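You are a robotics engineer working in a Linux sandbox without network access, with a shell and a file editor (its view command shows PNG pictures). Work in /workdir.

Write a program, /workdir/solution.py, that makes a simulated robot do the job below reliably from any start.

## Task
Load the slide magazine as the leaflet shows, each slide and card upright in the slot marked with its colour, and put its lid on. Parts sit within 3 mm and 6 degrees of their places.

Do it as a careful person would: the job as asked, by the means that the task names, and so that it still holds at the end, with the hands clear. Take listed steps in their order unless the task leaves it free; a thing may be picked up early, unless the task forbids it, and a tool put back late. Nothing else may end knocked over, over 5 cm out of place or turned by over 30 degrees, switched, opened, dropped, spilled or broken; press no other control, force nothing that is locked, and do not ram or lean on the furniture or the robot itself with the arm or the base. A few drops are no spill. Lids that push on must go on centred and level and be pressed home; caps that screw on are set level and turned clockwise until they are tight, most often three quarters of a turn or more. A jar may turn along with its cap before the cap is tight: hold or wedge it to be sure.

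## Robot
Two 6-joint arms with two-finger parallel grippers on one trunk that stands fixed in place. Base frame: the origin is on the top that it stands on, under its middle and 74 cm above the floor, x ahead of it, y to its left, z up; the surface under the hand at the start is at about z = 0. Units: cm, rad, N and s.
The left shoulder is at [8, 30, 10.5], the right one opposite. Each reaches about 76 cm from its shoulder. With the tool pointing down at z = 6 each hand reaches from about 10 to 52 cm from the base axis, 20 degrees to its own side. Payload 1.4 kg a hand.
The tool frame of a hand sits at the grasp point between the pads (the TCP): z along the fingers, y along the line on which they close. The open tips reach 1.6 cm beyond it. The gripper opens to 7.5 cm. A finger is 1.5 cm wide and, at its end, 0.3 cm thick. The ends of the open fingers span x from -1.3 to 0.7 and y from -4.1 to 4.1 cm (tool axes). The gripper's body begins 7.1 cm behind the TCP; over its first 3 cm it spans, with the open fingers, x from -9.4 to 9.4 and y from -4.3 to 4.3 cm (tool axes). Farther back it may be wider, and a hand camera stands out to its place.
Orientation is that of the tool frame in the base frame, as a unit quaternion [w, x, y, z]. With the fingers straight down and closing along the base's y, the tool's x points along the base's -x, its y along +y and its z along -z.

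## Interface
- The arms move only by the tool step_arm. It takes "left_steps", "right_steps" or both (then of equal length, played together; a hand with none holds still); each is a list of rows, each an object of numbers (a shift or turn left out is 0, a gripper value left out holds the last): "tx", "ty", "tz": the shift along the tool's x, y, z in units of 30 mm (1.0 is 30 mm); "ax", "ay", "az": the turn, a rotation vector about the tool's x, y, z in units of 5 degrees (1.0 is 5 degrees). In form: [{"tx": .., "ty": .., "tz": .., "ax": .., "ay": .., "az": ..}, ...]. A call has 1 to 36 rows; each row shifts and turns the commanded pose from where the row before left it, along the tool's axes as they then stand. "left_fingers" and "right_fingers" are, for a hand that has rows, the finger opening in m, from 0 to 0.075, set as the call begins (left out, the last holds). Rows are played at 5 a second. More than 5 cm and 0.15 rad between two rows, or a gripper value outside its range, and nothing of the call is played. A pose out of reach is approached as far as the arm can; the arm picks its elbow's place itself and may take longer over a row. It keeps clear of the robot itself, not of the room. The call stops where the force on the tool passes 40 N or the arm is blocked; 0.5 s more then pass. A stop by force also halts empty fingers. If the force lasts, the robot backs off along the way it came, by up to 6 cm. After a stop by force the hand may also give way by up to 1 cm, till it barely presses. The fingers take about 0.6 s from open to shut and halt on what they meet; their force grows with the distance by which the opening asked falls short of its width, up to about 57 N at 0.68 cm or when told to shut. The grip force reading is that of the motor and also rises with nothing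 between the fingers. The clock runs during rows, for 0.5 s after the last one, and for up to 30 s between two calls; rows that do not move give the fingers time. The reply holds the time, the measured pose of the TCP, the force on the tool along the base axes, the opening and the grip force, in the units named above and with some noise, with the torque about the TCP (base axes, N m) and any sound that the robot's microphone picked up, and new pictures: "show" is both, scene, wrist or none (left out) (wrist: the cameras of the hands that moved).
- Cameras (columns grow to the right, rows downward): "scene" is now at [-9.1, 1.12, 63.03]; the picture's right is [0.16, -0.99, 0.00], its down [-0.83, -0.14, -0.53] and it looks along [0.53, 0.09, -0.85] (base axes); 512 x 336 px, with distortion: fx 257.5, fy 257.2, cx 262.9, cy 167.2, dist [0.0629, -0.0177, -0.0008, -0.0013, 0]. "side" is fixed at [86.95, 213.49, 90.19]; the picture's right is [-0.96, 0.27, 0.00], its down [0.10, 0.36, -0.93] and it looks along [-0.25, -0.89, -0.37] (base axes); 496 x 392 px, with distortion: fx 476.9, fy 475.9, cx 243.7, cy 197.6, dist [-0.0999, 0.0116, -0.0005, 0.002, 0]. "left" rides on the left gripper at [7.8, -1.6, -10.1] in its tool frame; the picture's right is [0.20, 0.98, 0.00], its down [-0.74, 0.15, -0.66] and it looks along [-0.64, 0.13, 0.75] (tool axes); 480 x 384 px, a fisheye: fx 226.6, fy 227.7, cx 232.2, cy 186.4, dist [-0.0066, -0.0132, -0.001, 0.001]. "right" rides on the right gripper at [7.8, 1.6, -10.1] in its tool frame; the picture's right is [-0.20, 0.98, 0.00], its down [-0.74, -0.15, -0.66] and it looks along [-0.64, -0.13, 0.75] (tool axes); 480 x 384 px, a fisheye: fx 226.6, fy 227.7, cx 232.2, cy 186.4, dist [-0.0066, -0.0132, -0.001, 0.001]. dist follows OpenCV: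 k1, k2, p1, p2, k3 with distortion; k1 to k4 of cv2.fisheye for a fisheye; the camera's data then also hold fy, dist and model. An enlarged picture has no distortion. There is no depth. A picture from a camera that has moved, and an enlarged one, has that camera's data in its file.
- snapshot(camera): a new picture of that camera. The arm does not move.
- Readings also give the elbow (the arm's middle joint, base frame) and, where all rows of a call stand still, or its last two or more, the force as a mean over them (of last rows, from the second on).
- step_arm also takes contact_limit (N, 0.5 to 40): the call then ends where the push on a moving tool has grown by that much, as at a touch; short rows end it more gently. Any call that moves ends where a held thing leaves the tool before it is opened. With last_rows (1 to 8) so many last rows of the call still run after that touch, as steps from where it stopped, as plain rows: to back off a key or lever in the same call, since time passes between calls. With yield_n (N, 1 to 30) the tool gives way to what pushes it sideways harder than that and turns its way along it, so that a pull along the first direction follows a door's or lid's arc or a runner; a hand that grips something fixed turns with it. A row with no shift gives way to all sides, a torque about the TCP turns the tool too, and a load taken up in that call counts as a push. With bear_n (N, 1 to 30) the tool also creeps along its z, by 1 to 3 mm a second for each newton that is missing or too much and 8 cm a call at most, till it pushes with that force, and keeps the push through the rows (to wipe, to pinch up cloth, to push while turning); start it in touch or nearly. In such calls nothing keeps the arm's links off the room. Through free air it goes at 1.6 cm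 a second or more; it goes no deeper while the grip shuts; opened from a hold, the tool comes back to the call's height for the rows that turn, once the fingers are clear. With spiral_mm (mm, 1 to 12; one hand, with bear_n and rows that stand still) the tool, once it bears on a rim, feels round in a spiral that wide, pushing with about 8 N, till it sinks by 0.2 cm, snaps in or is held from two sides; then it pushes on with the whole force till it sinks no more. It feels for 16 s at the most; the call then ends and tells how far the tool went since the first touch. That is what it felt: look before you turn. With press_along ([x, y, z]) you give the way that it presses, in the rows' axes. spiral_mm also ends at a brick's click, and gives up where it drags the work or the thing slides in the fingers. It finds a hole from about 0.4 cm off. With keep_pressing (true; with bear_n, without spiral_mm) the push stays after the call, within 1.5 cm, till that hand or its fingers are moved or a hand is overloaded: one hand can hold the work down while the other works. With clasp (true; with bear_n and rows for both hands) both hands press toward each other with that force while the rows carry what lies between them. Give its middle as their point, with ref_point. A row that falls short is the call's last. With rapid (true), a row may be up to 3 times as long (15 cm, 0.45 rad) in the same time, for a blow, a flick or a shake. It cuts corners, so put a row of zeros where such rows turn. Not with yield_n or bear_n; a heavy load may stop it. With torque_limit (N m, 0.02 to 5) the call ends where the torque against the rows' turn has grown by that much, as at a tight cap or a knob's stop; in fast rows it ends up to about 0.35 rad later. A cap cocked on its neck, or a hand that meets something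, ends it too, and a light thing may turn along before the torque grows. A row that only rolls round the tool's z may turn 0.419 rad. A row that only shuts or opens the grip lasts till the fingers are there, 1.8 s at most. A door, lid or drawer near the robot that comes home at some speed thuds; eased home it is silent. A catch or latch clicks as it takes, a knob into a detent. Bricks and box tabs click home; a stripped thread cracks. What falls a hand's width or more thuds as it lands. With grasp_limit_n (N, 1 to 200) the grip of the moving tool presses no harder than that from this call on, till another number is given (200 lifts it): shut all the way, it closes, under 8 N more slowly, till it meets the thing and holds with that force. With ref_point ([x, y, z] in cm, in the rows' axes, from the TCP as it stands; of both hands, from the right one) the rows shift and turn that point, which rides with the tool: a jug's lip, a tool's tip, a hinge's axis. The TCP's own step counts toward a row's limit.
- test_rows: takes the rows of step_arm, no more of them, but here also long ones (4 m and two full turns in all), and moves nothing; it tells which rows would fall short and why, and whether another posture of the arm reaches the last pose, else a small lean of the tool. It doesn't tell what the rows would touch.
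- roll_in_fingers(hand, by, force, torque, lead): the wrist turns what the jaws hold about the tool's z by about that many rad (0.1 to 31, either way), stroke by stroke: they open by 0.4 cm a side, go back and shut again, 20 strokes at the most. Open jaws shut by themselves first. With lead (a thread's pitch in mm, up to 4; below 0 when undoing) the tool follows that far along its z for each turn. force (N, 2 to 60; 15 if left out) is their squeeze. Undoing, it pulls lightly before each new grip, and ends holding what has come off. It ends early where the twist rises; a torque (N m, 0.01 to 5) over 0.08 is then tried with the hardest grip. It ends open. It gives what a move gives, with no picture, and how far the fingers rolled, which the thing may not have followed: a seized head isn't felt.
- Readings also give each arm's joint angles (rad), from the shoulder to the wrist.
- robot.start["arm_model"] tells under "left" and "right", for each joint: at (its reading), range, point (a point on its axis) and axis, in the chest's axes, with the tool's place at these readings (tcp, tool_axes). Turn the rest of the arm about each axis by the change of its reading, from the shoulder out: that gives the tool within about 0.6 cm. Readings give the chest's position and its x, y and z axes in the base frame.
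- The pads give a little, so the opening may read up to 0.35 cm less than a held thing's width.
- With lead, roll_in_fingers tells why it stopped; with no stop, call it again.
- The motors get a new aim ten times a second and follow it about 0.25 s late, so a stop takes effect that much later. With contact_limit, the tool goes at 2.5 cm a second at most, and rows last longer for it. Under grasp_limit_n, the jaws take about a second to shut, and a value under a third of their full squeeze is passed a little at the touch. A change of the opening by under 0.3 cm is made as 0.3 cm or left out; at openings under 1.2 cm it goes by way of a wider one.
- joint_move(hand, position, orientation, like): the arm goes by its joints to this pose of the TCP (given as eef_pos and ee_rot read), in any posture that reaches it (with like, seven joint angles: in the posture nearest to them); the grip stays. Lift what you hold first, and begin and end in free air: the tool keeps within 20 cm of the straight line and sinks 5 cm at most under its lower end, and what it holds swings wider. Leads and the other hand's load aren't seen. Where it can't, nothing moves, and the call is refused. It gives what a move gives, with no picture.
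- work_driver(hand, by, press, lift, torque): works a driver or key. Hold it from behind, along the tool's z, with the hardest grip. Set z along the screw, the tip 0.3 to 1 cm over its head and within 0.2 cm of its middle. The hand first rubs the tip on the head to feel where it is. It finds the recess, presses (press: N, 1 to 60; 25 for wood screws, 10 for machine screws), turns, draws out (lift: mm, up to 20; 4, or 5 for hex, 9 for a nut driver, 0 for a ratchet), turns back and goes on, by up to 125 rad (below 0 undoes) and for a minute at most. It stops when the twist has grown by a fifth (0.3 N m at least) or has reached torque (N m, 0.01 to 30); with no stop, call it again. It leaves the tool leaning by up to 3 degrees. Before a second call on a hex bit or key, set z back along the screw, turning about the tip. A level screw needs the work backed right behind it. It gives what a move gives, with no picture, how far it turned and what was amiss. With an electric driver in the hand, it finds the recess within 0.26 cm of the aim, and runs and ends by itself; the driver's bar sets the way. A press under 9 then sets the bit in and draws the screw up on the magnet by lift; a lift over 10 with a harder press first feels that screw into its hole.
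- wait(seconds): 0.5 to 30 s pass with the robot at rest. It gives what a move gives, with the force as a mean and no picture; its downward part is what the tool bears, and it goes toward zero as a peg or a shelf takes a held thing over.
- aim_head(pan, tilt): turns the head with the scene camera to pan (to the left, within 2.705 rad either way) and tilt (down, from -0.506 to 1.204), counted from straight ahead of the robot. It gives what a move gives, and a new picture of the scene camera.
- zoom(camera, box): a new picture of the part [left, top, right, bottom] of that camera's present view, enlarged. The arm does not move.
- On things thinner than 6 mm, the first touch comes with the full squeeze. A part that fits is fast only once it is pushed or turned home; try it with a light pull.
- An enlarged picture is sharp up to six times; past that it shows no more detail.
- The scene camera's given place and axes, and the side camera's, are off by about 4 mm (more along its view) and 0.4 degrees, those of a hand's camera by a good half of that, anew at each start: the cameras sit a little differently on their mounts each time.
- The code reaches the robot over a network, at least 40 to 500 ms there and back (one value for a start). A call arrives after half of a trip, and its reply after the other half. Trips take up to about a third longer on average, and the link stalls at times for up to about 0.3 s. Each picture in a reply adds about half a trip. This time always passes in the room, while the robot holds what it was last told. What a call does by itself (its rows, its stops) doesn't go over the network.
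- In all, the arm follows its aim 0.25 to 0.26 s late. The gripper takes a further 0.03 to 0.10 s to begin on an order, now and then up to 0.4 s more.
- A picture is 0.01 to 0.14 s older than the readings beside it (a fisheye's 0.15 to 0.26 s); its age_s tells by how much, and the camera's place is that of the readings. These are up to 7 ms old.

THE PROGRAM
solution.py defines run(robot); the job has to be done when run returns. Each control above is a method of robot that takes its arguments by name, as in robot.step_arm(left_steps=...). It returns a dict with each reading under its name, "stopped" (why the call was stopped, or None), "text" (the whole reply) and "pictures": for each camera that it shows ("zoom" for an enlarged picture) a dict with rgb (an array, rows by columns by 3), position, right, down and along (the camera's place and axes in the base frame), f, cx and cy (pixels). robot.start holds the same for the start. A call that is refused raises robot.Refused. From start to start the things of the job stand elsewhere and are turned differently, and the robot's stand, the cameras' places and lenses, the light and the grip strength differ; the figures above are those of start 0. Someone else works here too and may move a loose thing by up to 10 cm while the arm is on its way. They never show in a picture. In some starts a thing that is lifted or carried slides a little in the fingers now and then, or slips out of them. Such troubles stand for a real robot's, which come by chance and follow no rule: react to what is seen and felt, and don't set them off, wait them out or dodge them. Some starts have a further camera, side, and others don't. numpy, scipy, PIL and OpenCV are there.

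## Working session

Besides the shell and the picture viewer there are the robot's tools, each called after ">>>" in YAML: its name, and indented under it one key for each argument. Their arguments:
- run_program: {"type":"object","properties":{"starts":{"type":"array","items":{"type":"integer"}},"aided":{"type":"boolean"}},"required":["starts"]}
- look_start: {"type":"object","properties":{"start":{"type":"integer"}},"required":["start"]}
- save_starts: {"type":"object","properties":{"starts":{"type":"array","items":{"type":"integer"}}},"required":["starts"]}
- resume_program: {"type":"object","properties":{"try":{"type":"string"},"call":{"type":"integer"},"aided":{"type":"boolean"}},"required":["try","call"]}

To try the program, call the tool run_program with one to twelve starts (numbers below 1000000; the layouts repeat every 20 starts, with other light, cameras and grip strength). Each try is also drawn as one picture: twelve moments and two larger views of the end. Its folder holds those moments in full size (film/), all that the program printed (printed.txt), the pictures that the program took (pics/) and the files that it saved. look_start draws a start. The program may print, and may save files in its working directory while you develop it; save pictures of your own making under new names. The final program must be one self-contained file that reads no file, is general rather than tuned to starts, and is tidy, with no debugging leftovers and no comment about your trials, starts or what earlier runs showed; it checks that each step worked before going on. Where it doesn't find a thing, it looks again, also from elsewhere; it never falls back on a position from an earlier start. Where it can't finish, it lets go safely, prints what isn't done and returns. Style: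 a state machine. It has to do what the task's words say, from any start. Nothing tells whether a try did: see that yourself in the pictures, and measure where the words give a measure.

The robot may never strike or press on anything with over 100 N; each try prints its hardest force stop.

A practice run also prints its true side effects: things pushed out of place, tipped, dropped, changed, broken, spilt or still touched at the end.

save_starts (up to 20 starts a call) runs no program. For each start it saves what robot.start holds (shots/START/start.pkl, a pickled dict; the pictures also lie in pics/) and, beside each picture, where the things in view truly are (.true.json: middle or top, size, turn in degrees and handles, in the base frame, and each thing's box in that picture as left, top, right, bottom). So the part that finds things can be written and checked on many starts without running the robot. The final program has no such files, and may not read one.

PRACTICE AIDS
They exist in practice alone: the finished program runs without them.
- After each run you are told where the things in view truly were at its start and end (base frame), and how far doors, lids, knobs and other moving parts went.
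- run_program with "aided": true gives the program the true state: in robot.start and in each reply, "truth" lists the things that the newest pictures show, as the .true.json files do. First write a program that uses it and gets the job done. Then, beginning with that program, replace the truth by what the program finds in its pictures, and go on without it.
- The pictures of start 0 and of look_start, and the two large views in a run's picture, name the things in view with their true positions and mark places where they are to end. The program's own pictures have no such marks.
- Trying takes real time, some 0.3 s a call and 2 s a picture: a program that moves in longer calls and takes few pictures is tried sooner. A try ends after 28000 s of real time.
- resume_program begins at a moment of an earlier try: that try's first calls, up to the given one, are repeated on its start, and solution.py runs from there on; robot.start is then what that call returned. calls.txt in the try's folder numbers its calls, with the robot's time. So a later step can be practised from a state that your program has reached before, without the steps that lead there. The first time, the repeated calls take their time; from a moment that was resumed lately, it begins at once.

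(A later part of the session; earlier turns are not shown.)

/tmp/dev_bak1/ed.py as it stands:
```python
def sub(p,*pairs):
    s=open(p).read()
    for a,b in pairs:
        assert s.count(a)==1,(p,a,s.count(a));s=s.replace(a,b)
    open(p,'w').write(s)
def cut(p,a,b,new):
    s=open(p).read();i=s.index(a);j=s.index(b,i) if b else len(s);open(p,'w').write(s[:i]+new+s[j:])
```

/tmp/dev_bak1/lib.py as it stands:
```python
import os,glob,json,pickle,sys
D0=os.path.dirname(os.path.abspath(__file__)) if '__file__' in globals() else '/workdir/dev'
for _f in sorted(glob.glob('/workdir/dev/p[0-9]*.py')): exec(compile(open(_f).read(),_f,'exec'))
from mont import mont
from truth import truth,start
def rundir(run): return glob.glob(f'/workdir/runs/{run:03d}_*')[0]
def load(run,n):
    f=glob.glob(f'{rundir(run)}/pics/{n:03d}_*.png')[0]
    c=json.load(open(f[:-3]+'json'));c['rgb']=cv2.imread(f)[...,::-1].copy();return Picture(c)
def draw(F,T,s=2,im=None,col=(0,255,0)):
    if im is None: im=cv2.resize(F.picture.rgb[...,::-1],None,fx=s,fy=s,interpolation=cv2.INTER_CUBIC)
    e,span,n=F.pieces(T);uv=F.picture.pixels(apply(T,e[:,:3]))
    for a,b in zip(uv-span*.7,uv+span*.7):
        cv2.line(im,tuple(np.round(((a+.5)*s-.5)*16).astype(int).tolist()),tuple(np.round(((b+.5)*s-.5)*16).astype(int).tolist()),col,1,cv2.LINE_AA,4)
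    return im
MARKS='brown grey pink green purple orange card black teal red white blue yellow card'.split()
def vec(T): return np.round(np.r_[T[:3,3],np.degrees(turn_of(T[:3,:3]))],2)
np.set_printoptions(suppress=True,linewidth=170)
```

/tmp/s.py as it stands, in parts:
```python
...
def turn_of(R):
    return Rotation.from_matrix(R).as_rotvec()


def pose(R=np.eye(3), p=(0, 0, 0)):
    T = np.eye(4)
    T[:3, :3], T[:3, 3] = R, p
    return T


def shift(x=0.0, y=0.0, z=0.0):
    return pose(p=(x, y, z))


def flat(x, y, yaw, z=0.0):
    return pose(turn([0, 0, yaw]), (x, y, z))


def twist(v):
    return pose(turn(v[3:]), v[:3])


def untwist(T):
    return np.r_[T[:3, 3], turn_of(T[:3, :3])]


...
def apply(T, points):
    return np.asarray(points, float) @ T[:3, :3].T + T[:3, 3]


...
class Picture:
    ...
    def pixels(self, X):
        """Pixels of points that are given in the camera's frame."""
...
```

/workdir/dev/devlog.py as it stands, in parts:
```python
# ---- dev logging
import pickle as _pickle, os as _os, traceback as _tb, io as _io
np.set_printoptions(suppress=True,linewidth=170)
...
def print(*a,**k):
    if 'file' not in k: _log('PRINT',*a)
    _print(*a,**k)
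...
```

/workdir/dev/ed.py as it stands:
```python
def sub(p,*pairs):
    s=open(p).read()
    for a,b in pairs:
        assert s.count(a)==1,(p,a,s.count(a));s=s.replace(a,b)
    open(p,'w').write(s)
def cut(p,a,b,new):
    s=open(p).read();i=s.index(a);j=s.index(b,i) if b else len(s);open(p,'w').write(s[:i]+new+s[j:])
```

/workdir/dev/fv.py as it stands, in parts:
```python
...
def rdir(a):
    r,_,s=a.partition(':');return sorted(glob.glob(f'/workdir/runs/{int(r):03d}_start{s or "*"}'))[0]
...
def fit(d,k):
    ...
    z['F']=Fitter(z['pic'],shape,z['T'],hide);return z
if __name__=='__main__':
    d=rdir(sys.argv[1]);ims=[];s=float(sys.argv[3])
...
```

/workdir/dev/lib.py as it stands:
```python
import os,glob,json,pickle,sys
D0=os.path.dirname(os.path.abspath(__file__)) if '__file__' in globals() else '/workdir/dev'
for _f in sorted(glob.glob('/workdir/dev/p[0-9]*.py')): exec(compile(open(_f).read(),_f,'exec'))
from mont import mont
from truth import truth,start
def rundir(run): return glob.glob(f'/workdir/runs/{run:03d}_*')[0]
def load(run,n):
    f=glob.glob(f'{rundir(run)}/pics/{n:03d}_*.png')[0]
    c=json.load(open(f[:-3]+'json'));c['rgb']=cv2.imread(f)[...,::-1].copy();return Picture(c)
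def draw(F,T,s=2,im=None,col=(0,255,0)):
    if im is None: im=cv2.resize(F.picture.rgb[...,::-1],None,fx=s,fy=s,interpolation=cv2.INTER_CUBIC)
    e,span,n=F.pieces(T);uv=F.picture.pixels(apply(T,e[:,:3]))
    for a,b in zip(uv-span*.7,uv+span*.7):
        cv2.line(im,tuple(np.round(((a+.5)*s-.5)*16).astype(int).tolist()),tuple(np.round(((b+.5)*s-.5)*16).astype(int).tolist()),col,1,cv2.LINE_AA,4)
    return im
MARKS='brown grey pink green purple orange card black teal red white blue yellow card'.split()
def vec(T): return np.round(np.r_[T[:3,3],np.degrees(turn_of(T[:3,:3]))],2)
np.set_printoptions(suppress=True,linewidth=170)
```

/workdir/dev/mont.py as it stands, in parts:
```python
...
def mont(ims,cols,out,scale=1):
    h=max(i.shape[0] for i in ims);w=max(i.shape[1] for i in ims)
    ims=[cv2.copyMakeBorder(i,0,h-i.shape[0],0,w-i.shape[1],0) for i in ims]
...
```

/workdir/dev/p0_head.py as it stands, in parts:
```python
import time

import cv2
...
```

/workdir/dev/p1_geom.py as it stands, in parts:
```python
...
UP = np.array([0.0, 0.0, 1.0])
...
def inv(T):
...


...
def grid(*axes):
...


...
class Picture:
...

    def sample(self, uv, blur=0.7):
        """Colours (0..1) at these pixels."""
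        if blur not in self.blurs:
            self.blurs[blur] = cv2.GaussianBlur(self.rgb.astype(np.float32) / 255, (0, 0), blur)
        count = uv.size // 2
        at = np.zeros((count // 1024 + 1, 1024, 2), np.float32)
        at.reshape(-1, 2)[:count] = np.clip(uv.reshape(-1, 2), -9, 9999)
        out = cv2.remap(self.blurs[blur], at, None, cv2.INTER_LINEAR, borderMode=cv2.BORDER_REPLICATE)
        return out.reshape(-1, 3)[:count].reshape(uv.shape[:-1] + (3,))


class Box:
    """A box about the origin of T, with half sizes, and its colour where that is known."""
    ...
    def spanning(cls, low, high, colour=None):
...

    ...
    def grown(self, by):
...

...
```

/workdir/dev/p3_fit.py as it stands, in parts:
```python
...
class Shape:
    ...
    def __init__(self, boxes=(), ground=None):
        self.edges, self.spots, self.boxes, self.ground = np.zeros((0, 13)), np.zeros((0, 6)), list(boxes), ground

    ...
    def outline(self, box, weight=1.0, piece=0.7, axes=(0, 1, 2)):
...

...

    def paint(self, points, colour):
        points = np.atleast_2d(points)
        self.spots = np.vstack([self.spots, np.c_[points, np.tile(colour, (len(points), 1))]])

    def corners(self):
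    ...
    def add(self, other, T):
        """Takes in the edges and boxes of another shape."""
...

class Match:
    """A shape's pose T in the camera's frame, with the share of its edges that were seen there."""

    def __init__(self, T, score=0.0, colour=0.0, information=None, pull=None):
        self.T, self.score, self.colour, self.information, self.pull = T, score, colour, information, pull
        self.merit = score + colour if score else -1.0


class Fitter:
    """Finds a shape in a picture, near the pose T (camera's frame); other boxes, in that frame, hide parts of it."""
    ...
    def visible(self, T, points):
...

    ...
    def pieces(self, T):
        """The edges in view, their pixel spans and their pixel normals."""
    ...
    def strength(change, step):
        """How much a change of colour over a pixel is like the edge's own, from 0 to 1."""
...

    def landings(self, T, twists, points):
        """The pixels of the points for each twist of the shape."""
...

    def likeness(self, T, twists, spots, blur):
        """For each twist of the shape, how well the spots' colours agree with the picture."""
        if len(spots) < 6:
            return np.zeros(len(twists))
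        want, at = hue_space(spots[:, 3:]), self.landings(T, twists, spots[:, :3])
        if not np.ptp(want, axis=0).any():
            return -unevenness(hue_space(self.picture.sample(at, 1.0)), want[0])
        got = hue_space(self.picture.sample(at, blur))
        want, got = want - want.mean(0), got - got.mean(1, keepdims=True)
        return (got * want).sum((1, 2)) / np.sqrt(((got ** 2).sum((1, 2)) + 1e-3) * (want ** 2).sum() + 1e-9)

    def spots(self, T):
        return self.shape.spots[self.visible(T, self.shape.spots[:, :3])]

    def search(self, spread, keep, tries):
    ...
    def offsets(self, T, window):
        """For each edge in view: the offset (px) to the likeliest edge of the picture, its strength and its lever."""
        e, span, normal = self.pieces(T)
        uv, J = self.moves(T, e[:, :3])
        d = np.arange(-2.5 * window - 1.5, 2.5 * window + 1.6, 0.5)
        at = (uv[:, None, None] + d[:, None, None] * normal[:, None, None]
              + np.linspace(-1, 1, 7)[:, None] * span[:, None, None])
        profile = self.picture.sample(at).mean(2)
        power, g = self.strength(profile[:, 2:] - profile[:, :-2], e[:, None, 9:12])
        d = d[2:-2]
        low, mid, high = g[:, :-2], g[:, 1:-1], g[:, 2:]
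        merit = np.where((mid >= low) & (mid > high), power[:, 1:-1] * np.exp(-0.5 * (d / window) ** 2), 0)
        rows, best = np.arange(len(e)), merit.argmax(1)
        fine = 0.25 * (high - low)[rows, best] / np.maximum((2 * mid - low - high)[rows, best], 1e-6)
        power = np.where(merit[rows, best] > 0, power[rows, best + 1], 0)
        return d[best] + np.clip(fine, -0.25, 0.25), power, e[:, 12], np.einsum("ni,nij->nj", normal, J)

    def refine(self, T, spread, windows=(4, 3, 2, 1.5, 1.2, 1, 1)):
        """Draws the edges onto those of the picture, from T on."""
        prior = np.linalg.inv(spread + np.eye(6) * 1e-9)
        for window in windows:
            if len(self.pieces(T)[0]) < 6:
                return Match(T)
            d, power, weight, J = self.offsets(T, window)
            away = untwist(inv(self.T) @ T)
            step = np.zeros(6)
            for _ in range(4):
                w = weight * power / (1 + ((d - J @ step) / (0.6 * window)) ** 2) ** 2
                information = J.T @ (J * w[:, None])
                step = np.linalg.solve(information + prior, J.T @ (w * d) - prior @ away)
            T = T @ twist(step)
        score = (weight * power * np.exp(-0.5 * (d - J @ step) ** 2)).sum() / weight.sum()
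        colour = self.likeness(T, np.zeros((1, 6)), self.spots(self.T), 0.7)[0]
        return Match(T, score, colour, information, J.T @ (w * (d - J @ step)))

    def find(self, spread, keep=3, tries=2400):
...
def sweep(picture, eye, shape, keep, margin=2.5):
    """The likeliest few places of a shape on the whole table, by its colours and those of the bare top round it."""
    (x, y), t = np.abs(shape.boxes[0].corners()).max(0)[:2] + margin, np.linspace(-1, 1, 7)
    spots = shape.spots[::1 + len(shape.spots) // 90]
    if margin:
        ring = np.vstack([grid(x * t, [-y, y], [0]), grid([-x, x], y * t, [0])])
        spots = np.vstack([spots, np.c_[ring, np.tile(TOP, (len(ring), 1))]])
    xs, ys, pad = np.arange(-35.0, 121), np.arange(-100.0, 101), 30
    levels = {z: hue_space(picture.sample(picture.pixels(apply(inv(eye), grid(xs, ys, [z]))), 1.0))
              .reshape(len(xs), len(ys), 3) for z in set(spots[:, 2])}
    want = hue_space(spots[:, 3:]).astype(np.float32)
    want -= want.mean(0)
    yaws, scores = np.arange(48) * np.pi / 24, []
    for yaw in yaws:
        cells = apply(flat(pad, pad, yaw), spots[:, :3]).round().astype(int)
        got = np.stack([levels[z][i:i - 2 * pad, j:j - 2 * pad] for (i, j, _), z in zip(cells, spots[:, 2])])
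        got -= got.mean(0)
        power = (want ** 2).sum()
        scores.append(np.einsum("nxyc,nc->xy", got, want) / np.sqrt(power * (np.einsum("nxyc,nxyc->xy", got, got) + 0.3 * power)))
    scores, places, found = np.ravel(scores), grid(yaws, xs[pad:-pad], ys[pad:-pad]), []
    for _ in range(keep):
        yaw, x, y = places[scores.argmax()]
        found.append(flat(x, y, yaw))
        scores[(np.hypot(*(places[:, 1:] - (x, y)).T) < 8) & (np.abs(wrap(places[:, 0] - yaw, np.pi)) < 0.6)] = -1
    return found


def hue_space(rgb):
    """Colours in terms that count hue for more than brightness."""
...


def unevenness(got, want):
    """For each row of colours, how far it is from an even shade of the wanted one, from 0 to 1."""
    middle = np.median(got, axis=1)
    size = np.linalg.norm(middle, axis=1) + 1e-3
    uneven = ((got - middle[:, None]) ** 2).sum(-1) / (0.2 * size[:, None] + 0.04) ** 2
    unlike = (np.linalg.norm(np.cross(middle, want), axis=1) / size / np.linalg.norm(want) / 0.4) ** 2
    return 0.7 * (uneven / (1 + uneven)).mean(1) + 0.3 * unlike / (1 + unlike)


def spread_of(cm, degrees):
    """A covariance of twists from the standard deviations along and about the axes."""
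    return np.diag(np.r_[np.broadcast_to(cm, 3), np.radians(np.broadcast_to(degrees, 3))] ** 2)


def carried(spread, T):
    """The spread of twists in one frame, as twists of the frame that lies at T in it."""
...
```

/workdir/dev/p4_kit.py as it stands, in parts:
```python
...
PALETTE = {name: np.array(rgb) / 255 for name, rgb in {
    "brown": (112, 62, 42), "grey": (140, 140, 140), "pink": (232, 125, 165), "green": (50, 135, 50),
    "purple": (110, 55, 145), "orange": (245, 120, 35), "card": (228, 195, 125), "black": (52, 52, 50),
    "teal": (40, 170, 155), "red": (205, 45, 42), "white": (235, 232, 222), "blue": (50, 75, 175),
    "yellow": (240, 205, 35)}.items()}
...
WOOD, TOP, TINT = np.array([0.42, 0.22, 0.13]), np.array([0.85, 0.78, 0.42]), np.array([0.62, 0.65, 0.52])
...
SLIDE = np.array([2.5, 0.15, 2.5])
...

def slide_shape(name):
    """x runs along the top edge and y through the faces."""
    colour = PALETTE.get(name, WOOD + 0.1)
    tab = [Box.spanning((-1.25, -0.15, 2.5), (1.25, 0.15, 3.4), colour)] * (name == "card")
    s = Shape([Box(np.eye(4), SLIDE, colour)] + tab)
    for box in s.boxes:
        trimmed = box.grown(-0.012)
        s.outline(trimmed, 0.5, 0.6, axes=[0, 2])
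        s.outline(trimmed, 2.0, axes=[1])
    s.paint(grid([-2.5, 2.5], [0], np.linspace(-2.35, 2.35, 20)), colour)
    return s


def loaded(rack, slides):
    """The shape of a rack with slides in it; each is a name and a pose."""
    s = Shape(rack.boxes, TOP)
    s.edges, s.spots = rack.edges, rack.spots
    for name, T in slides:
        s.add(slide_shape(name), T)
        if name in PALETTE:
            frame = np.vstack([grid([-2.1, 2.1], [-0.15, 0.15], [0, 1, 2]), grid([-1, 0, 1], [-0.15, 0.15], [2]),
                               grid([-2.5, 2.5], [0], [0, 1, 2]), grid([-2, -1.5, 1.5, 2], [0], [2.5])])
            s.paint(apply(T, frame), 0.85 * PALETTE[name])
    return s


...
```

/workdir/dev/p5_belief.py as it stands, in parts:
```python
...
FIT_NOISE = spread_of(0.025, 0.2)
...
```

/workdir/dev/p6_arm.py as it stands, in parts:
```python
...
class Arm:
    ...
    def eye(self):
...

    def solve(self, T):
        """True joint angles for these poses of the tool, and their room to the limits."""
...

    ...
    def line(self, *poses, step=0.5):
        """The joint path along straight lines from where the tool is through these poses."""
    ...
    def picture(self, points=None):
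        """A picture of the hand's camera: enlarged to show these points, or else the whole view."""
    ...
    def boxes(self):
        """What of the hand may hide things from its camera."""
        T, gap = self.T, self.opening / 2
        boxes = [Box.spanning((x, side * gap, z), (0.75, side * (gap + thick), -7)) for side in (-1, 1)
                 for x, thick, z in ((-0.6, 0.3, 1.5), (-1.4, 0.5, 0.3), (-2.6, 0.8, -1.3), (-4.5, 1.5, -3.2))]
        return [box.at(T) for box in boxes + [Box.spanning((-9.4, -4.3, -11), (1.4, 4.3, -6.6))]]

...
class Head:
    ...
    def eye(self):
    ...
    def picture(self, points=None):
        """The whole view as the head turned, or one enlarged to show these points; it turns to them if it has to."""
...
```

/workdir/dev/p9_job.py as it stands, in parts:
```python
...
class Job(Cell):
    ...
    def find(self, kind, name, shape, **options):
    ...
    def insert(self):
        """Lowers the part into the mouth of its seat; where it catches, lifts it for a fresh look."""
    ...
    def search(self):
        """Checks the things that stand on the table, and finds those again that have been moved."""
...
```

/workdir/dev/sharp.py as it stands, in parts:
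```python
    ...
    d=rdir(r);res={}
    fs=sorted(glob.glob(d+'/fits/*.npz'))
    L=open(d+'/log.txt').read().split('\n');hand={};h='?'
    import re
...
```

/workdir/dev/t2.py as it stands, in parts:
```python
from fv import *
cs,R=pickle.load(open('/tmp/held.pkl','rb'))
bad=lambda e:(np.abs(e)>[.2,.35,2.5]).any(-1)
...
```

View /workdir/v/a.png

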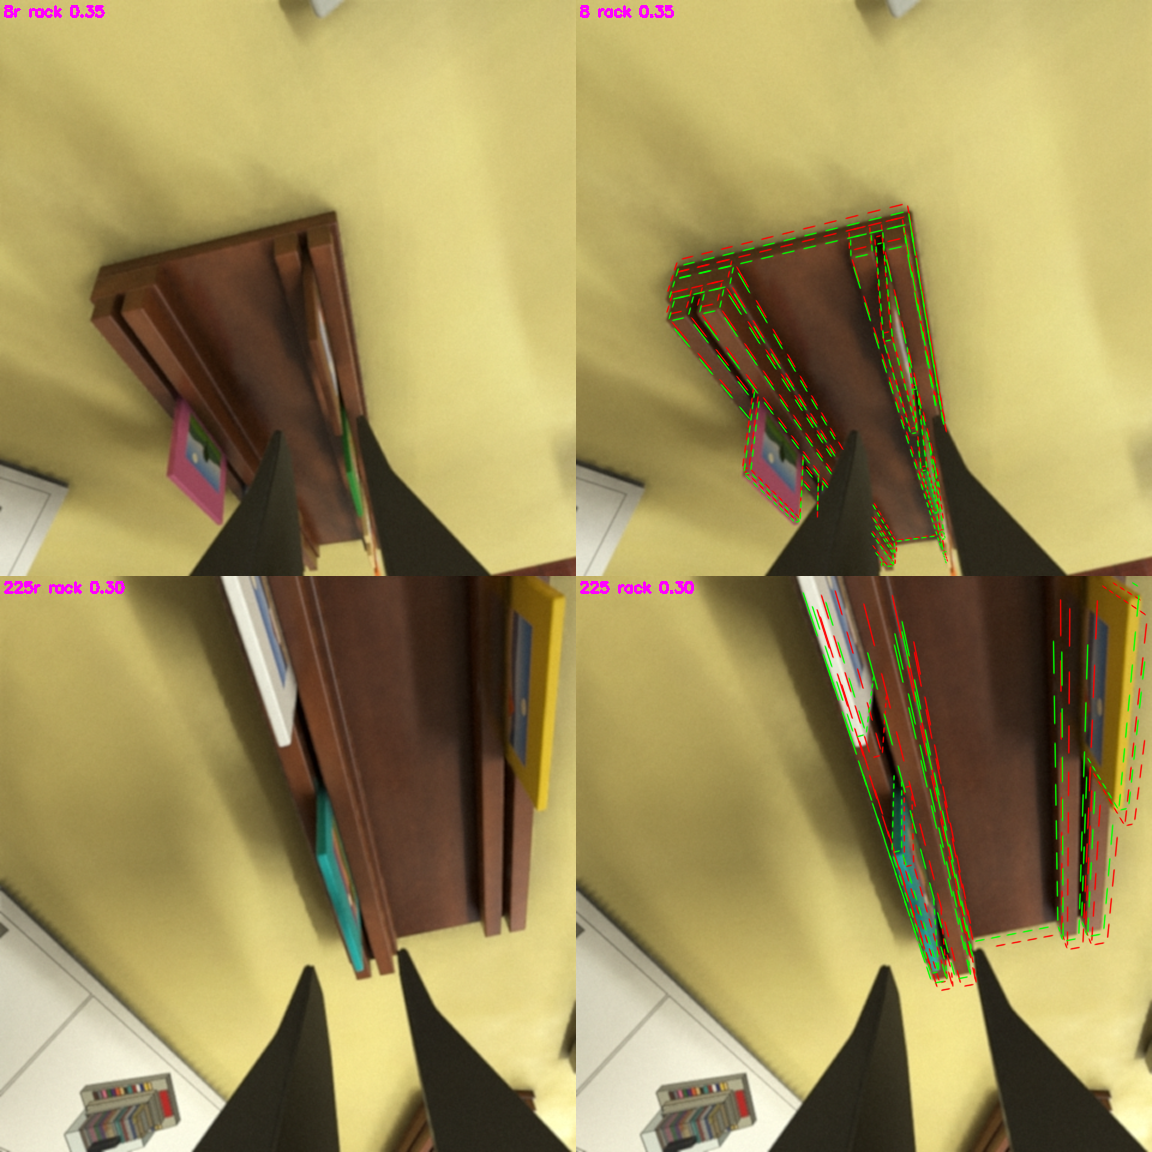

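```bash
cd /workdir/dev; mkdir -p /tmp/dev_bak2; cp p*.py /tmp/dev_bak2/; cat > /tmp/e1.py <<'E'
import sys;sys.path.insert(0,'/workdir/dev')
from ed import *
sub('p0_head.py',("import time\n","from functools import cached_property\n"))
sub('p1_geom.py',('''    def sample(self, uv, blur=0.7):''','''    @cached_property
    def softness(self):
        """How many times wider its edges are than those of a sharp picture."""
        grey = self.rgb.mean(2, dtype=np.float32)
        fine, coarse = (cv2.dilate(np.hypot(*np.gradient(cv2.GaussianBlur(grey, (0, 0), blur))), np.ones((5, 5))) + 1e-3
                        for blur in (0.7, 2.5))
        return float(np.clip(3.1 * np.median((coarse / fine)[coarse >= np.percentile(coarse, 92)]), 1, 1.8))

    def sample(self, uv, blur=0.7):'''))
sub('p3_fit.py',("np.zeros((0, 6)), list(boxes), ground","np.zeros((0, 9)), list(boxes), ground"),
('''    def paint(self, points, colour):
        points = np.atleast_2d(points)
        self.spots = np.vstack([self.spots, np.c_[points, np.tile(colour, (len(points), 1))]])
''','''    def paint(self, points, colour, facing=(0, 0, 0)):
        self.spots = np.vstack([self.spots, np.c_[points, np.tile(np.r_[colour, facing], (len(points), 1))]])

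    @staticmethod
    def agreement(got, spots):
        """For each row of colours, how well its pattern agrees with that of the spots, up to 1."""
        if len(spots) < 6:
            return np.zeros(len(got))
        want = hue_space(spots[:, 3:6])
        want, got = want - want.mean(0), got - got.mean(1, keepdims=True)
        return (got * want).sum((1, 2)) / np.sqrt(((got ** 2).sum((1, 2)) + 1e-3) * (want ** 2).sum() + 1e-9)
'''),
('''class Match:
    """A shape's pose T in the camera's frame, with the share of its edges that were seen there."""

    def __init__(self, T, score=0.0, colour=0.0, information=None, pull=None):
        self.T, self.score, self.colour, self.information, self.pull = T, score, colour, information, pull
        self.merit = score + colour if score else -1.0
''','''class PlainShape(Shape):
    """A shape of one colour."""

    @staticmethod
    def agreement(got, spots):
        """For each row of colours, how nearly each face has an even shade of the spots' colour, up to 1."""
        total = np.zeros(len(got))
        for facing in np.unique(spots[:, 6:], axis=0):
            face, want = got[:, (spots[:, 6:] == facing).all(1)], hue_space(spots[0, 3:6])
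            middle = np.median(face, axis=1, keepdims=True)
            size = np.linalg.norm(middle, axis=2) + 1e-3
            uneven = ((face - middle) ** 2).sum(2) / (UNEVEN * size + 0.04) ** 2
            unlike = (np.linalg.norm(np.cross(middle, want), axis=2) / size / np.linalg.norm(want) / UNLIKE) ** 2
            total += (1 / (1 + uneven) / (1 + unlike)).sum(1)
        return (total + 1.5) / (len(spots) + 3)


UNEVEN, UNLIKE = 0.2, 0.6


class Match:
    """A shape's pose T in the camera's frame, with the share of its edges that were seen there."""

    def __init__(self, T, score=0.0, colour=0.0, merit=-1.0, information=None, pull=None):
        self.T, self.score, self.colour, self.merit, self.information, self.pull = T, score, colour, merit, information, pull
'''),
('''        if len(spots) < 6:
            return np.zeros(len(twists))
        want, at = hue_space(spots[:, 3:]), self.landings(T, twists, spots[:, :3])
        if not np.ptp(want, axis=0).any():
            return -unevenness(hue_space(self.picture.sample(at, 1.0)), want[0])
        got = hue_space(self.picture.sample(at, blur))
        want, got = want - want.mean(0), got - got.mean(1, keepdims=True)
        return (got * want).sum((1, 2)) / np.sqrt(((got ** 2).sum((1, 2)) + 1e-3) * (want ** 2).sum() + 1e-9)

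    def spots(self, T):
        return self.shape.spots[self.visible(T, self.shape.spots[:, :3])]
''','''        at = self.landings(T, twists, spots[:, :3])
        return self.shape.agreement(hue_space(self.picture.sample(at, 1.0 if spots[:, 6:].any() else blur)), spots)

    def spots(self, T):
        """The spots in view, but for those on faces that are seen edge on."""
        spots = self.shape.spots[self.visible(T, self.shape.spots[:, :3])]
        back = inv(T)[:3, 3] - spots[:, :3]
        return spots[(back * spots[:, 6:]).sum(1) >= 0.07 * np.linalg.norm(back, axis=1) * spots[:, 6:].any(1)]
'''),
("power, g = self.strength(profile[:, 2:] - profile[:, :-2], e[:, None, 9:12])","power, g = self.strength((profile[:, 2:] - profile[:, :-2]) * self.picture.softness, e[:, None, 9:12])"),
('''        score = (weight * power * np.exp(-0.5 * (d - J @ step) ** 2)).sum() / weight.sum()
        colour = self.likeness(T, np.zeros((1, 6)), self.spots(self.T), 0.7)[0]
        return Match(T, score, colour, information, J.T @ (w * (d - J @ step)))
''','''        d -= J @ step
        score = weight @ (power * np.exp(-0.5 * (d / self.picture.softness) ** 2)) / weight.sum()
        colour = self.likeness(T, np.zeros((1, 6)), self.spots(T), 0.7)[0]
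        shown = min(1.0, weight.sum() / max(self.pieces(self.T)[0][:, 12].sum(), 1))
        return Match(T, score, colour, (score + colour) * (0.7 + 0.3 * shown), information, J.T @ (w * d))
'''),
('''    spots = shape.spots[::1 + len(shape.spots) // 90]''','''    spots = shape.spots[::1 + len(shape.spots) // 90, :6]'''))
cut('p3_fit.py','def unevenness(','def spread_of(','')
cut('p4_kit.py','def slide_shape(','def loaded(','''def slide_shape(name):
    """x runs along the top edge and y through the faces."""
    colour = PALETTE.get(name, WOOD + 0.1)
    tab = [Box.spanning((-1.25, -0.15, 2.5), (1.25, 0.15, 3.4), colour)] * (name == "card")
    s = PlainShape([Box(np.eye(4), SLIDE, colour)] + tab)
    for box in s.boxes:
        trimmed = box.grown(-0.012)
        s.outline(trimmed, 0.5, 0.6, axes=[0, 2])
        s.outline(trimmed, 2.0, axes=[1])
    along = np.linspace(-2.35, 2.35, 20)
    s.paint(grid(along, [0], [2.5]), colour, UP)
    for side in (-1, 1):
        s.paint(grid([2.5 * side], [0], along), colour, (side, 0, 0))
        for frame in (grid(along[::2], [0.15 * side], [-2, 2.1]), grid([-2.22, 2.22], [0.15 * side], along[3:-3:2])):
            s.paint(frame, colour, (0, side, 0))
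    return s


''')
E
python3 /tmp/e1.py; grep -n "time\." p[0-9]*.py; sed -i 's/^import pickle as _pickle, os as _os/import time, pickle as _pickle, os as _os/' devlog.py; sed -i '1s/.*/import os,glob,json,pickle,sys,time/' lib.py
grep -n "held\|edge" /dev/null; for r in 21:17 21:13 21:2 21:4; do python3 sm.py ${r%:*} ${r#*:} | grep -o "{[^}]*}" | grep -v "{ins\|low\|{#" | tr '\n' ' ' | cut -c1-2500; echo; done
```

```text
{gra #167 car 0.33>0.62 [0.6, -0.0, -0.1, -0.1, 0.2, 0.1]} {ali #205 bla 0.41>0.43 [-0.0, 0.0, -0.8, -9.1, -0.0, -0.0]} {ali #221 bla 0.38>0.43 [-0.0, 0.4, -0.9, 0.1, -0.0, -0.0]} {car #237 bla 0.36>0.78 [0.0, 0.5, 0.0, -10.2, -0.1, -0.0]} {gra #307 whi 0.54>0.63 [-0.0, -0.0, -0.2, 1.3, -0.0, 0.1]} {car #309 whi 0.59>0.78 [-0.0, -0.9, -0.1, -18.6, -0.0, 0.0]} 

{gra #25 bro 0.54>0.63 [0.0, -0.0, -0.2, -0.0, 0.5, 0.1]} {gra #121 pur 0.60>0.71 [0.2, 0.0, -0.2, -0.1, -1.3, -0.1]} {car #123 pur 0.47>0.75 [-0.0, 0.0, -0.3, -0.1, -0.6, -0.0]} {gra #176 car 0.63>0.70 [0.1, 0.0, -0.1, 0.0, -1.6, 0.0]} {car #178 car 0.44>0.77 [0.0, 0.0, -0.2, -0.1, -0.5, -0.1]} {gra #283 rac 0.42>0.50 [0.2, -0.0, -0.0, 0.0, -0.1, -0.1]} 

{gra #324 car 0.55>0.64 [-0.2, -0.0, 0.2, -0.1, -0.9, -0.0]} {gra #346 lid 0.42>0.67 [0.1, 0.1, -0.4, -0.3, -0.3, -0.2]} 

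{ali #42 gre 0.56>0.80 [0.1, 0.0, -0.0, -0.0, 0.5, 0.0]} 
```

```bash
cd /workdir/dev; cat > held.py <<'E'
"""held-slide fits: false alarms and detection of simulated slips"""
from fv import *
import re
BAD={('21:9','grey'):75,('20:2','brown'):22,('21:17','black'):203,('21:17','white'):313,('15:2','brown'):0}
def cases(runs):
    out=[]
    for r in runs:
        d=rdir(r);st={};s=''
        for l in open(d+'/log.txt'):
            m=re.search(r'\] ([A-Z_]+) ',l)
            if m and m[1] not in('PRINT','SOUND','STOPPED'): s=m[1]
            m=re.search(r'#(\d+) ',l)
            if m: st[int(m[1])]=s
        Z={int(f[-8:-4]):dict(np.load(f)) for f in sorted(glob.glob(d+'/fits/*.npz'))};first=None;ns=set()
        for k,z in Z.items():
            name=str(z['name'])
            if not z['held'] or name=='lid' or int(z['n']) in ns: continue
            ns.add(int(z['n']));ref=z['fit']
            if k+1 in Z and Z[k+1]['n']==z['n'] and st[k]!='INSERT' and Z[k+1]['score']>z['score']+.06: ref=Z[k+1]['fit']
            if st[k]=='GRASP': first=ref
            if r=='20:2' and k>22: continue
            if (r,name) in BAD:
                if k>BAD[r,name]: continue
                ref=first
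            out.append((r,k,st[k],ref))
    return out
SD=[float(x) for x in os.environ.get('SD','.35 .35 5').split()]
def one(c):
    r,k,st,ref=c;z=fit(rdir(r),k);F=z['F'];rng=np.random.default_rng(k);edge=abs(inv(ref)[1,3])>3
    P=shift(0,0,2.1)@flat(0,0,np.pi/2*edge)
    S=carried(spread_of([.04,.02,.05],[.2,.4,.2]),inv(P))+FIT_NOISE
    W=carried(spread_of([SD[0],0,SD[1]],[0,SD[2],0]),inv(P));res=[]
    ref=Fitter(F.picture,F.shape,ref,F.hiding).refine(ref,S).T
    for t in range(3):
        slip=np.eye(4) if t==0 else P@twist(np.r_[rng.normal()*.3,0,rng.normal()*.3,0,np.radians(rng.normal()*3),0])@inv(P)
        T=ref@inv(slip);G=Fitter(F.picture,F.shape,T,F.hiding);m=G.find(S);w=G.find(S+W)
        x2=lambda X,S:(lambda a:a@np.linalg.solve(S,a))(untwist(inv(T)@X))
        e=lambda X:np.r_[(lambda v:[v[int(edge)],v[2]])(apply(inv(ref)@X,(0,0,-2.5))-(0,0,-2.5)),np.degrees(turn_of((inv(ref)@X)[:3,:3])[1-edge])]
        res.append((np.r_[m.merit,w.merit,x2(m.T,S),x2(w.T,S+W),m.score,w.score,e(m.T),e(w.T),m.colour,w.colour],T,m.T,w.T))
    return res
def report():
    cs,RR=pickle.load(open('/tmp/held.pkl','rb'));R=np.array([[x[0] for x in r] for r in RR])
    bad=lambda e:(np.abs(e)>[.2,.4,3]).any(-1);air=np.array([c[2]!='INSERT' for c in cs])
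    gain=R[...,1]-R[...,0];bm,bw=bad(R[...,6:9]),bad(R[...,9:12])
    print(len(cs),'cases,',air.sum(),'in air; still: wide off',bw[:,0].sum())
    for i in np.argsort(-gain[:,0]*bw[:,0])[:8]: print('  ',i,cs[i][:3],gain[i,0].round(2),R[i,0,3].round(1),R[i,0,9:12].round(2))
    for a,b in((0,0),(.04,0),(.08,0),(.03,.01),(.05,.01),(.03,.02)):
        use=gain>np.where(R[...,2]>30,-.05,a+b*R[...,3]);B=np.where(use,bw,bm)
        print(a,b,'false',B[air,0].sum(),B[~air,0].sum(),'| air slips: narrow off',bm[air,1:].sum(),'left off',B[air,1:].sum(),'wide off',bw[air,1:].sum(),'| slot',bm[~air,1:].sum(),B[~air,1:].sum())
    print('true colour pct',np.percentile(R[air,0,12],[0,2,10,50]).round(2),'score',np.percentile(R[air,0,4],[0,2,10,50]).round(2))
    return cs,RR,R
def show(items,cols=6,s=.7):
    cs,RR=pickle.load(open('/tmp/held.pkl','rb'));ims=[]
    for i,t in items:
        z=fit(rdir(cs[i][0]),cs[i][1]);v,T,m,w=RR[i][t];P=z['pic'];im=cv2.resize(P.rgb[...,::-1],None,fx=2*s,fy=2*s,interpolation=cv2.INTER_CUBIC)
        draw(z['F'],RR[i][0][1],2*s,im,(0,0,255));draw(z['F'],w,2*s,im)
        uv=P.pixels(apply(w,z['F'].spots(w)[:,:3]))
        for u in uv: cv2.circle(im,tuple(((u+.5)*2*s).astype(int).tolist()),1,(255,0,0),-1)
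        c=(P.pixels(apply(RR[i][0][1],[0,0,1.]))*2*s).astype(int);h=int(200*s*1.5);wd=int(180*s*(1 if abs(inv(w)[1,3])<3 else 1.8))
        im=cv2.getRectSubPix(im,(2*wd,2*h),(float(c[0]),float(c[1])))
        ims.append(cv2.putText(im,f"{i},{t} {v[4]:.2f}+{v[12]:.2f}>{v[5]:.2f}+{v[13]:.2f}",(3,16),0,.5,(255,0,255),2))
    mont(ims,cols,'/workdir/v/a.png')
if __name__=='__main__':
    from multiprocessing import Pool
    cs=cases(os.environ.get('RUNS','20:8 20:2 21:2 21:17 21:9 21:13 21:4').split());t=time.time()
    cs=[c for i,c in enumerate(cs) if (c[0],) and (i%int(os.environ.get('EVERY',1))==0 or any(c[0]==b[0] and c[1]<=n and c[1]>n-45 for b,n in BAD.items()))]
    with Pool(2) as p: R=p.map(one,cs,4)
    pickle.dump((cs,R),open('/tmp/held.pkl','wb'));print(round(time.time()-t),'s');report()
E
export OMP_NUM_THREADS=1 OPENBLAS_NUM_THREADS=1; EVERY=1 python3 held.py
```

```text
182 s
352 cases, 263 in air; still: wide off 1
   195 ('21:9', 57, 'ALIGN') 0.1 0.3 [ 0.22  0.03 -2.38]
   344 ('21:4', 299, 'GRASP') -0.0 0.0 [-0.    0.01 -0.04]
   345 ('21:4', 301, 'CARRY') 0.0 0.0 [ 0.01 -0.01  0.01]
   346 ('21:4', 305, 'ALIGN') 0.0 0.0 [ 0.01 -0.02  0.07]
   347 ('21:4', 309, 'INSERT') 0.0 0.0 [-0.03 -0.01  0.27]
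   348 ('21:4', 323, 'GRASP') 0.0 0.1 [-0.02  0.03 -0.35]
   349 ('21:4', 325, 'CARRY') 0.01 0.1 [ 0.   -0.03  0.52]
   350 ('21:4', 329, 'ALIGN') 0.01 0.0 [ 0.01 -0.03  0.46]
0 0 false 1 0 | air slips: narrow off 398 left off 19 wide off 19 | slot 123 28
0.04 0 false 1 0 | air slips: narrow off 398 left off 20 wide off 19 | slot 123 30
0.08 0 false 1 0 | air slips: narrow off 398 left off 21 wide off 19 | slot 123 33
0.03 0.01 false 1 0 | air slips: narrow off 398 left off 20 wide off 19 | slot 123 30
0.05 0.01 false 1 0 | air slips: narrow off 398 left off 20 wide off 19 | slot 123 31
0.03 0.02 false 1 0 | air slips: narrow off 398 left off 20 wide off 19 | slot 123 30
true colour pct [0.43 0.49 0.54 0.71] score [0.61 0.67 0.74 0.83]
```

```bash
cd /workdir/dev; cat > /tmp/h2.py <<'E'
import sys;sys.path.insert(0,'/workdir/dev')
from held import *
cs,RR,R=report()
air=np.array([c[2]!='INSERT' for c in cs]);bw=(np.abs(R[...,9:12])>[.2,.4,3]).any(-1)
it=[(i,t) for i in range(len(cs)) for t in range(3) if air[i] and bw[i,t]]
for i,t in it: print(i,t,cs[i][:3],'true merit',R[i,0,0].round(2),'wide',R[i,t,1].round(2),R[i,t,9:12].round(2),'slip',vec(inv(RR[i][t][1])@RR[i][0][1])[[0,1,2,3,4]])
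show(it[:12],6,.9)
E
python3 /tmp/h2.py | tail -21
```

```text
true colour pct [0.43 0.49 0.54 0.71] score [0.61 0.67 0.74 0.83]
0 1 ('20:8', 9, 'GRASP') true merit 1.52 wide 1.54 [ 0.22  0.14 -1.18] slip [-0.06  0.    0.08 -0.   -4.97]
62 1 ('20:2', 15, 'ALIGN') true merit 1.39 wide 1.3 [ 0.21  0.35 -1.14] slip [-0.47  0.   -0.28 -0.    1.18]
122 1 ('21:17', 13, 'CARRY') true merit 1.7 wide 1.49 [-0.17  0.45 -1.04] slip [ 0.44 -0.   -0.92  0.    2.87]
165 1 ('21:17', 308, 'CARRY') true merit 1.6 wide 1.64 [ -1.65   0.12 -18.36] slip [ 0.    0.52  0.09  4.46 -0.  ]
185 1 ('21:9', 11, 'GRASP') true merit 1.55 wide 1.54 [ 0.36 -0.47 -3.5 ] slip [-0.12  0.    0.41 -0.    3.67]
186 1 ('21:9', 13, 'CARRY') true merit 1.62 wide 1.28 [-0.    0.8  -1.91] slip [ 0.44  0.   -0.92 -0.    2.87]
190 1 ('21:9', 37, 'CARRY') true merit 1.53 wide 1.35 [-0.82  0.12 -3.17] slip [ 0.41 -0.   -0.13  0.   -3.94]
193 1 ('21:9', 49, 'ALIGN') true merit 1.51 wide 1.29 [-1.2  -0.3  -1.58] slip [ 0.14  0.    0.41 -0.    0.72]
193 2 ('21:9', 49, 'ALIGN') true merit 1.51 wide 1.34 [ 0.15 -0.12 -3.02] slip [-0.47  0.    0.04  0.    0.33]
195 0 ('21:9', 57, 'ALIGN') true merit 1.35 wide 1.44 [ 0.22  0.03 -2.38] slip [0. 0. 0. 0. 0.]
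197 1 ('21:9', 65, 'ALIGN') true merit 1.43 wide 1.46 [ 0.18  0.02 -4.22] slip [-0.47  0.    0.06  0.    3.72]
201 2 ('21:9', 469, 'ALIGN') true merit 1.42 wide 1.4 [-0.24 -0.05  2.01] slip [0.33 0.   0.21 0.   1.66]
205 2 ('21:9', 493, 'ALIGN') true merit 1.34 wide 1.34 [ 0.27  0.07 -0.46] slip [ 0.15 -0.   -0.4  -0.   -6.08]
209 2 ('21:9', 517, 'ALIGN') true merit 1.43 wide 1.35 [-0.15  0.03 -4.23] slip [ 0.    0.09 -0.11  5.6  -0.  ]
222 2 ('21:9', 593, 'CARRY') true merit 1.56 wide 1.43 [ 0.23 -0.11 -2.53] slip [ 0.5   0.    0.89 -0.    0.95]
283 1 ('21:13', 201, 'CARRY') true merit 1.53 wide 1.49 [-0.3   0.17  0.84] slip [ 0.81 -0.   -0.17  0.   -6.22]
283 2 ('21:13', 201, 'CARRY') true merit 1.53 wide 1.47 [ 0.21 -0.14 -0.15] slip [-0.27  0.    0.52 -0.    0.85]
284 1 ('21:13', 205, 'ALIGN') true merit 1.3 wide 1.3 [ 0.31 -0.12 -2.1 ] slip [-0.31  0.    0.57 -0.    5.66]
286 2 ('21:13', 213, 'ALIGN') true merit 1.32 wide 1.34 [-0.21  0.04  2.31] slip [ 0.34  0.    0.04  0.   -5.39]
325 2 ('21:4', 181, 'CARRY') true merit 1.41 wide 1.33 [ 0.22 -0.16  0.35] slip [-0.72 -0.   -0.05 -0.    2.58]
```

View /workdir/v/a.png

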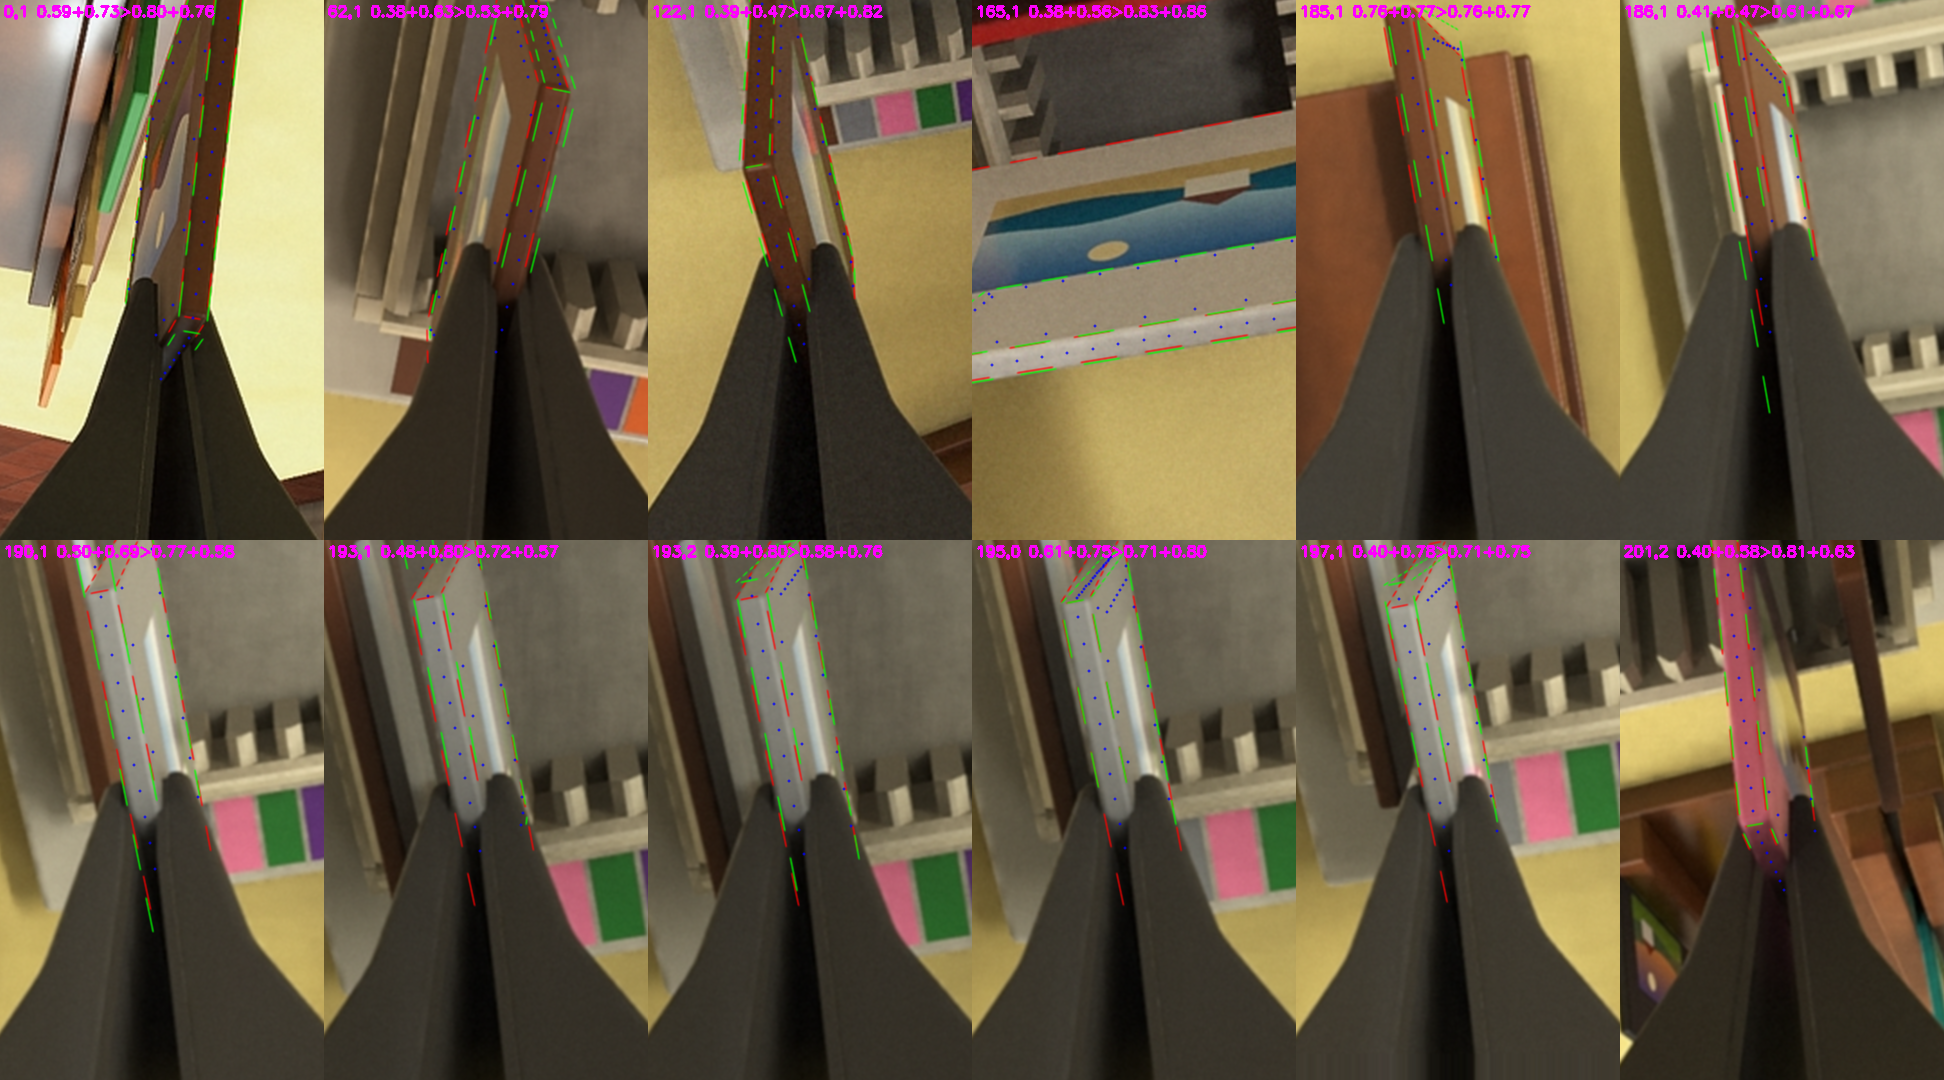

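```bash
cd /workdir/dev; cat > /tmp/e2.py <<'E'
import sys;sys.path.insert(0,'/workdir/dev')
from ed import *
sub('p4_kit.py',('''            s.paint(frame, colour, (0, side, 0))
''','''            s.paint(frame, colour, (0, side, 0))
        for end in (-1, 1) * (name != "card"):
            corner = np.array([1.765 * end, 0.15 * side, 1.21 * end])
            s.line(corner, corner * [-1, 1, 1], 0.3)
            s.line(corner, corner * [1, 1, -1], 0.6)
'''))
sub('p6_arm.py',('''        boxes = [Box.spanning((x, side * gap, z), (0.75, side * (gap + thick), -7)) for side in (-1, 1)''',
'''        boxes = [Box.spanning((x, side * gap * (gap > 0.3), z), (0.75, side * (gap + thick), -7)) for side in (-1, 1)'''))
sub('held.py',('''    P=shift(0,0,2.1)''','''    if not edge:
        H=F.hiding
        for j in range(-9,-5):
            a,b=H[j],H[j+4];g=np.linalg.norm(a.T[:3,3]-b.T[:3,3])/2
            H[j]=H[j+4]=Box(pose(a.T[:3,:3],(a.T[:3,3]+b.T[:3,3])/2),a.half+[0,g,0])
    P=shift(0,0,2.1)'''),("w=G.find(S+W)","w=G.find(S+W,int(os.environ.get('KEEP',3)),int(os.environ.get('TRIES',2400)))"))
E
python3 /tmp/e2.py; export OMP_NUM_THREADS=1 OPENBLAS_NUM_THREADS=1; python3 held.py | cut -c1-150;  python3 /tmp/h2.py | tail -n +17
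```

```text
211 s
352 cases, 263 in air; still: wide off 1
   195 ('21:9', 57, 'ALIGN') 0.08 0.3 [ 0.22  0.02 -2.37]
   344 ('21:4', 299, 'GRASP') 0.0 0.0 [ 0.   -0.   -0.01]
   345 ('21:4', 301, 'CARRY') 0.02 0.2 [ 0.02 -0.04  0.16]
   346 ('21:4', 305, 'ALIGN') 0.0 0.0 [ 0.01 -0.02  0.05]
   347 ('21:4', 309, 'INSERT') -0.0 0.0 [-0.05 -0.01  0.48]
   348 ('21:4', 323, 'GRASP') 0.0 0.1 [-0.01 -0.03  0.83]
   349 ('21:4', 325, 'CARRY') 0.01 0.1 [ 0.   -0.03  0.52]
   350 ('21:4', 329, 'ALIGN') 0.01 0.0 [ 0.01 -0.03  0.45]
0 0 false 1 0 | air slips: narrow off 399 left off 14 wide off 14 | slot 121 28
0.04 0 false 1 0 | air slips: narrow off 399 left off 16 wide off 14 | slot 121 29
0.08 0 false 0 0 | air slips: narrow off 399 left off 16 wide off 14 | slot 121 31
0.03 0.01 false 1 0 | air slips: narrow off 399 left off 16 wide off 14 | slot 121 29
0.05 0.01 false 1 0 | air slips: narrow off 399 left off 16 wide off 14 | slot 121 30
0.03 0.02 false 1 0 | air slips: narrow off 399 left off 16 wide off 14 | slot 121 29
true colour pct [0.43 0.5  0.55 0.74] score [0.61 0.68 0.74 0.83]
0 1 ('20:8', 9, 'GRASP') true merit 1.54 wide 1.54 [ 0.21  0.12 -1.38] slip [-0.06  0.    0.08 -0.   -4.97]
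5 2 ('20:8', 25, 'CARRY') true merit 1.49 wide 1.43 [ 0.39 -0.02 -0.88] slip [-0.78  0.    0.01  0.    2.78]
185 1 ('21:9', 11, 'GRASP') true merit 1.65 wide 1.66 [ 0.03 -0.43  0.39] slip [-0.12 -0.    0.41 -0.    3.67]
186 1 ('21:9', 13, 'CARRY') true merit 1.65 wide 1.31 [ 0.01  0.89 -2.26] slip [ 0.44  0.   -0.92 -0.    2.87]
187 1 ('21:9', 17, 'ALIGN') true merit 1.43 wide 1.56 [-0.24 -0.32  3.55] slip [ 0.39  0.    0.1   0.   -1.62]
191 2 ('21:9', 41, 'ALIGN') true merit 1.62 wide 1.43 [ 0.13  0.21 -3.05] slip [ 0.03 -0.   -0.39  0.    3.32]
195 0 ('21:9', 57, 'ALIGN') true merit 1.38 wide 1.46 [ 0.22  0.02 -2.37] slip [0. 0. 0. 0. 0.]
195 1 ('21:9', 57, 'ALIGN') true merit 1.38 wide 1.5 [ 0.22 -0.03 -2.32] slip [-0.07  0.    0.15 -0.    4.67]
201 2 ('21:9', 469, 'ALIGN') true merit 1.39 wide 1.38 [-0.24 -0.05  2.06] slip [0.33 0.   0.21 0.   1.66]
205 2 ('21:9', 493, 'ALIGN') true merit 1.34 wide 1.36 [ 0.27  0.07 -0.46] slip [ 0.15 -0.   -0.4  -0.   -6.08]
222 2 ('21:9', 593, 'CARRY') true merit 1.55 wide 1.4 [ 0.24 -0.11 -2.61] slip [ 0.5  -0.    0.89 -0.    0.95]
248 2 ('21:9', 745, 'ALIGN') true merit 1.38 wide 1.35 [-0.32 -0.03  2.28] slip [-0.44 -0.   -0.56  0.    1.63]
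283 1 ('21:13', 201, 'CARRY') true merit 1.5 wide 1.46 [-0.31  0.17  0.89] slip [ 0.81  0.   -0.17  0.   -6.22]
283 2 ('21:13', 201, 'CARRY') true merit 1.5 wide 1.45 [ 0.24 -0.16 -0.15] slip [-0.27 -0.    0.52 -0.    0.85]
284 1 ('21:13', 205, 'ALIGN') true merit 1.31 wide 1.3 [ 0.31 -0.13 -1.95] slip [-0.31  0.    0.57 -0.    5.66]
```

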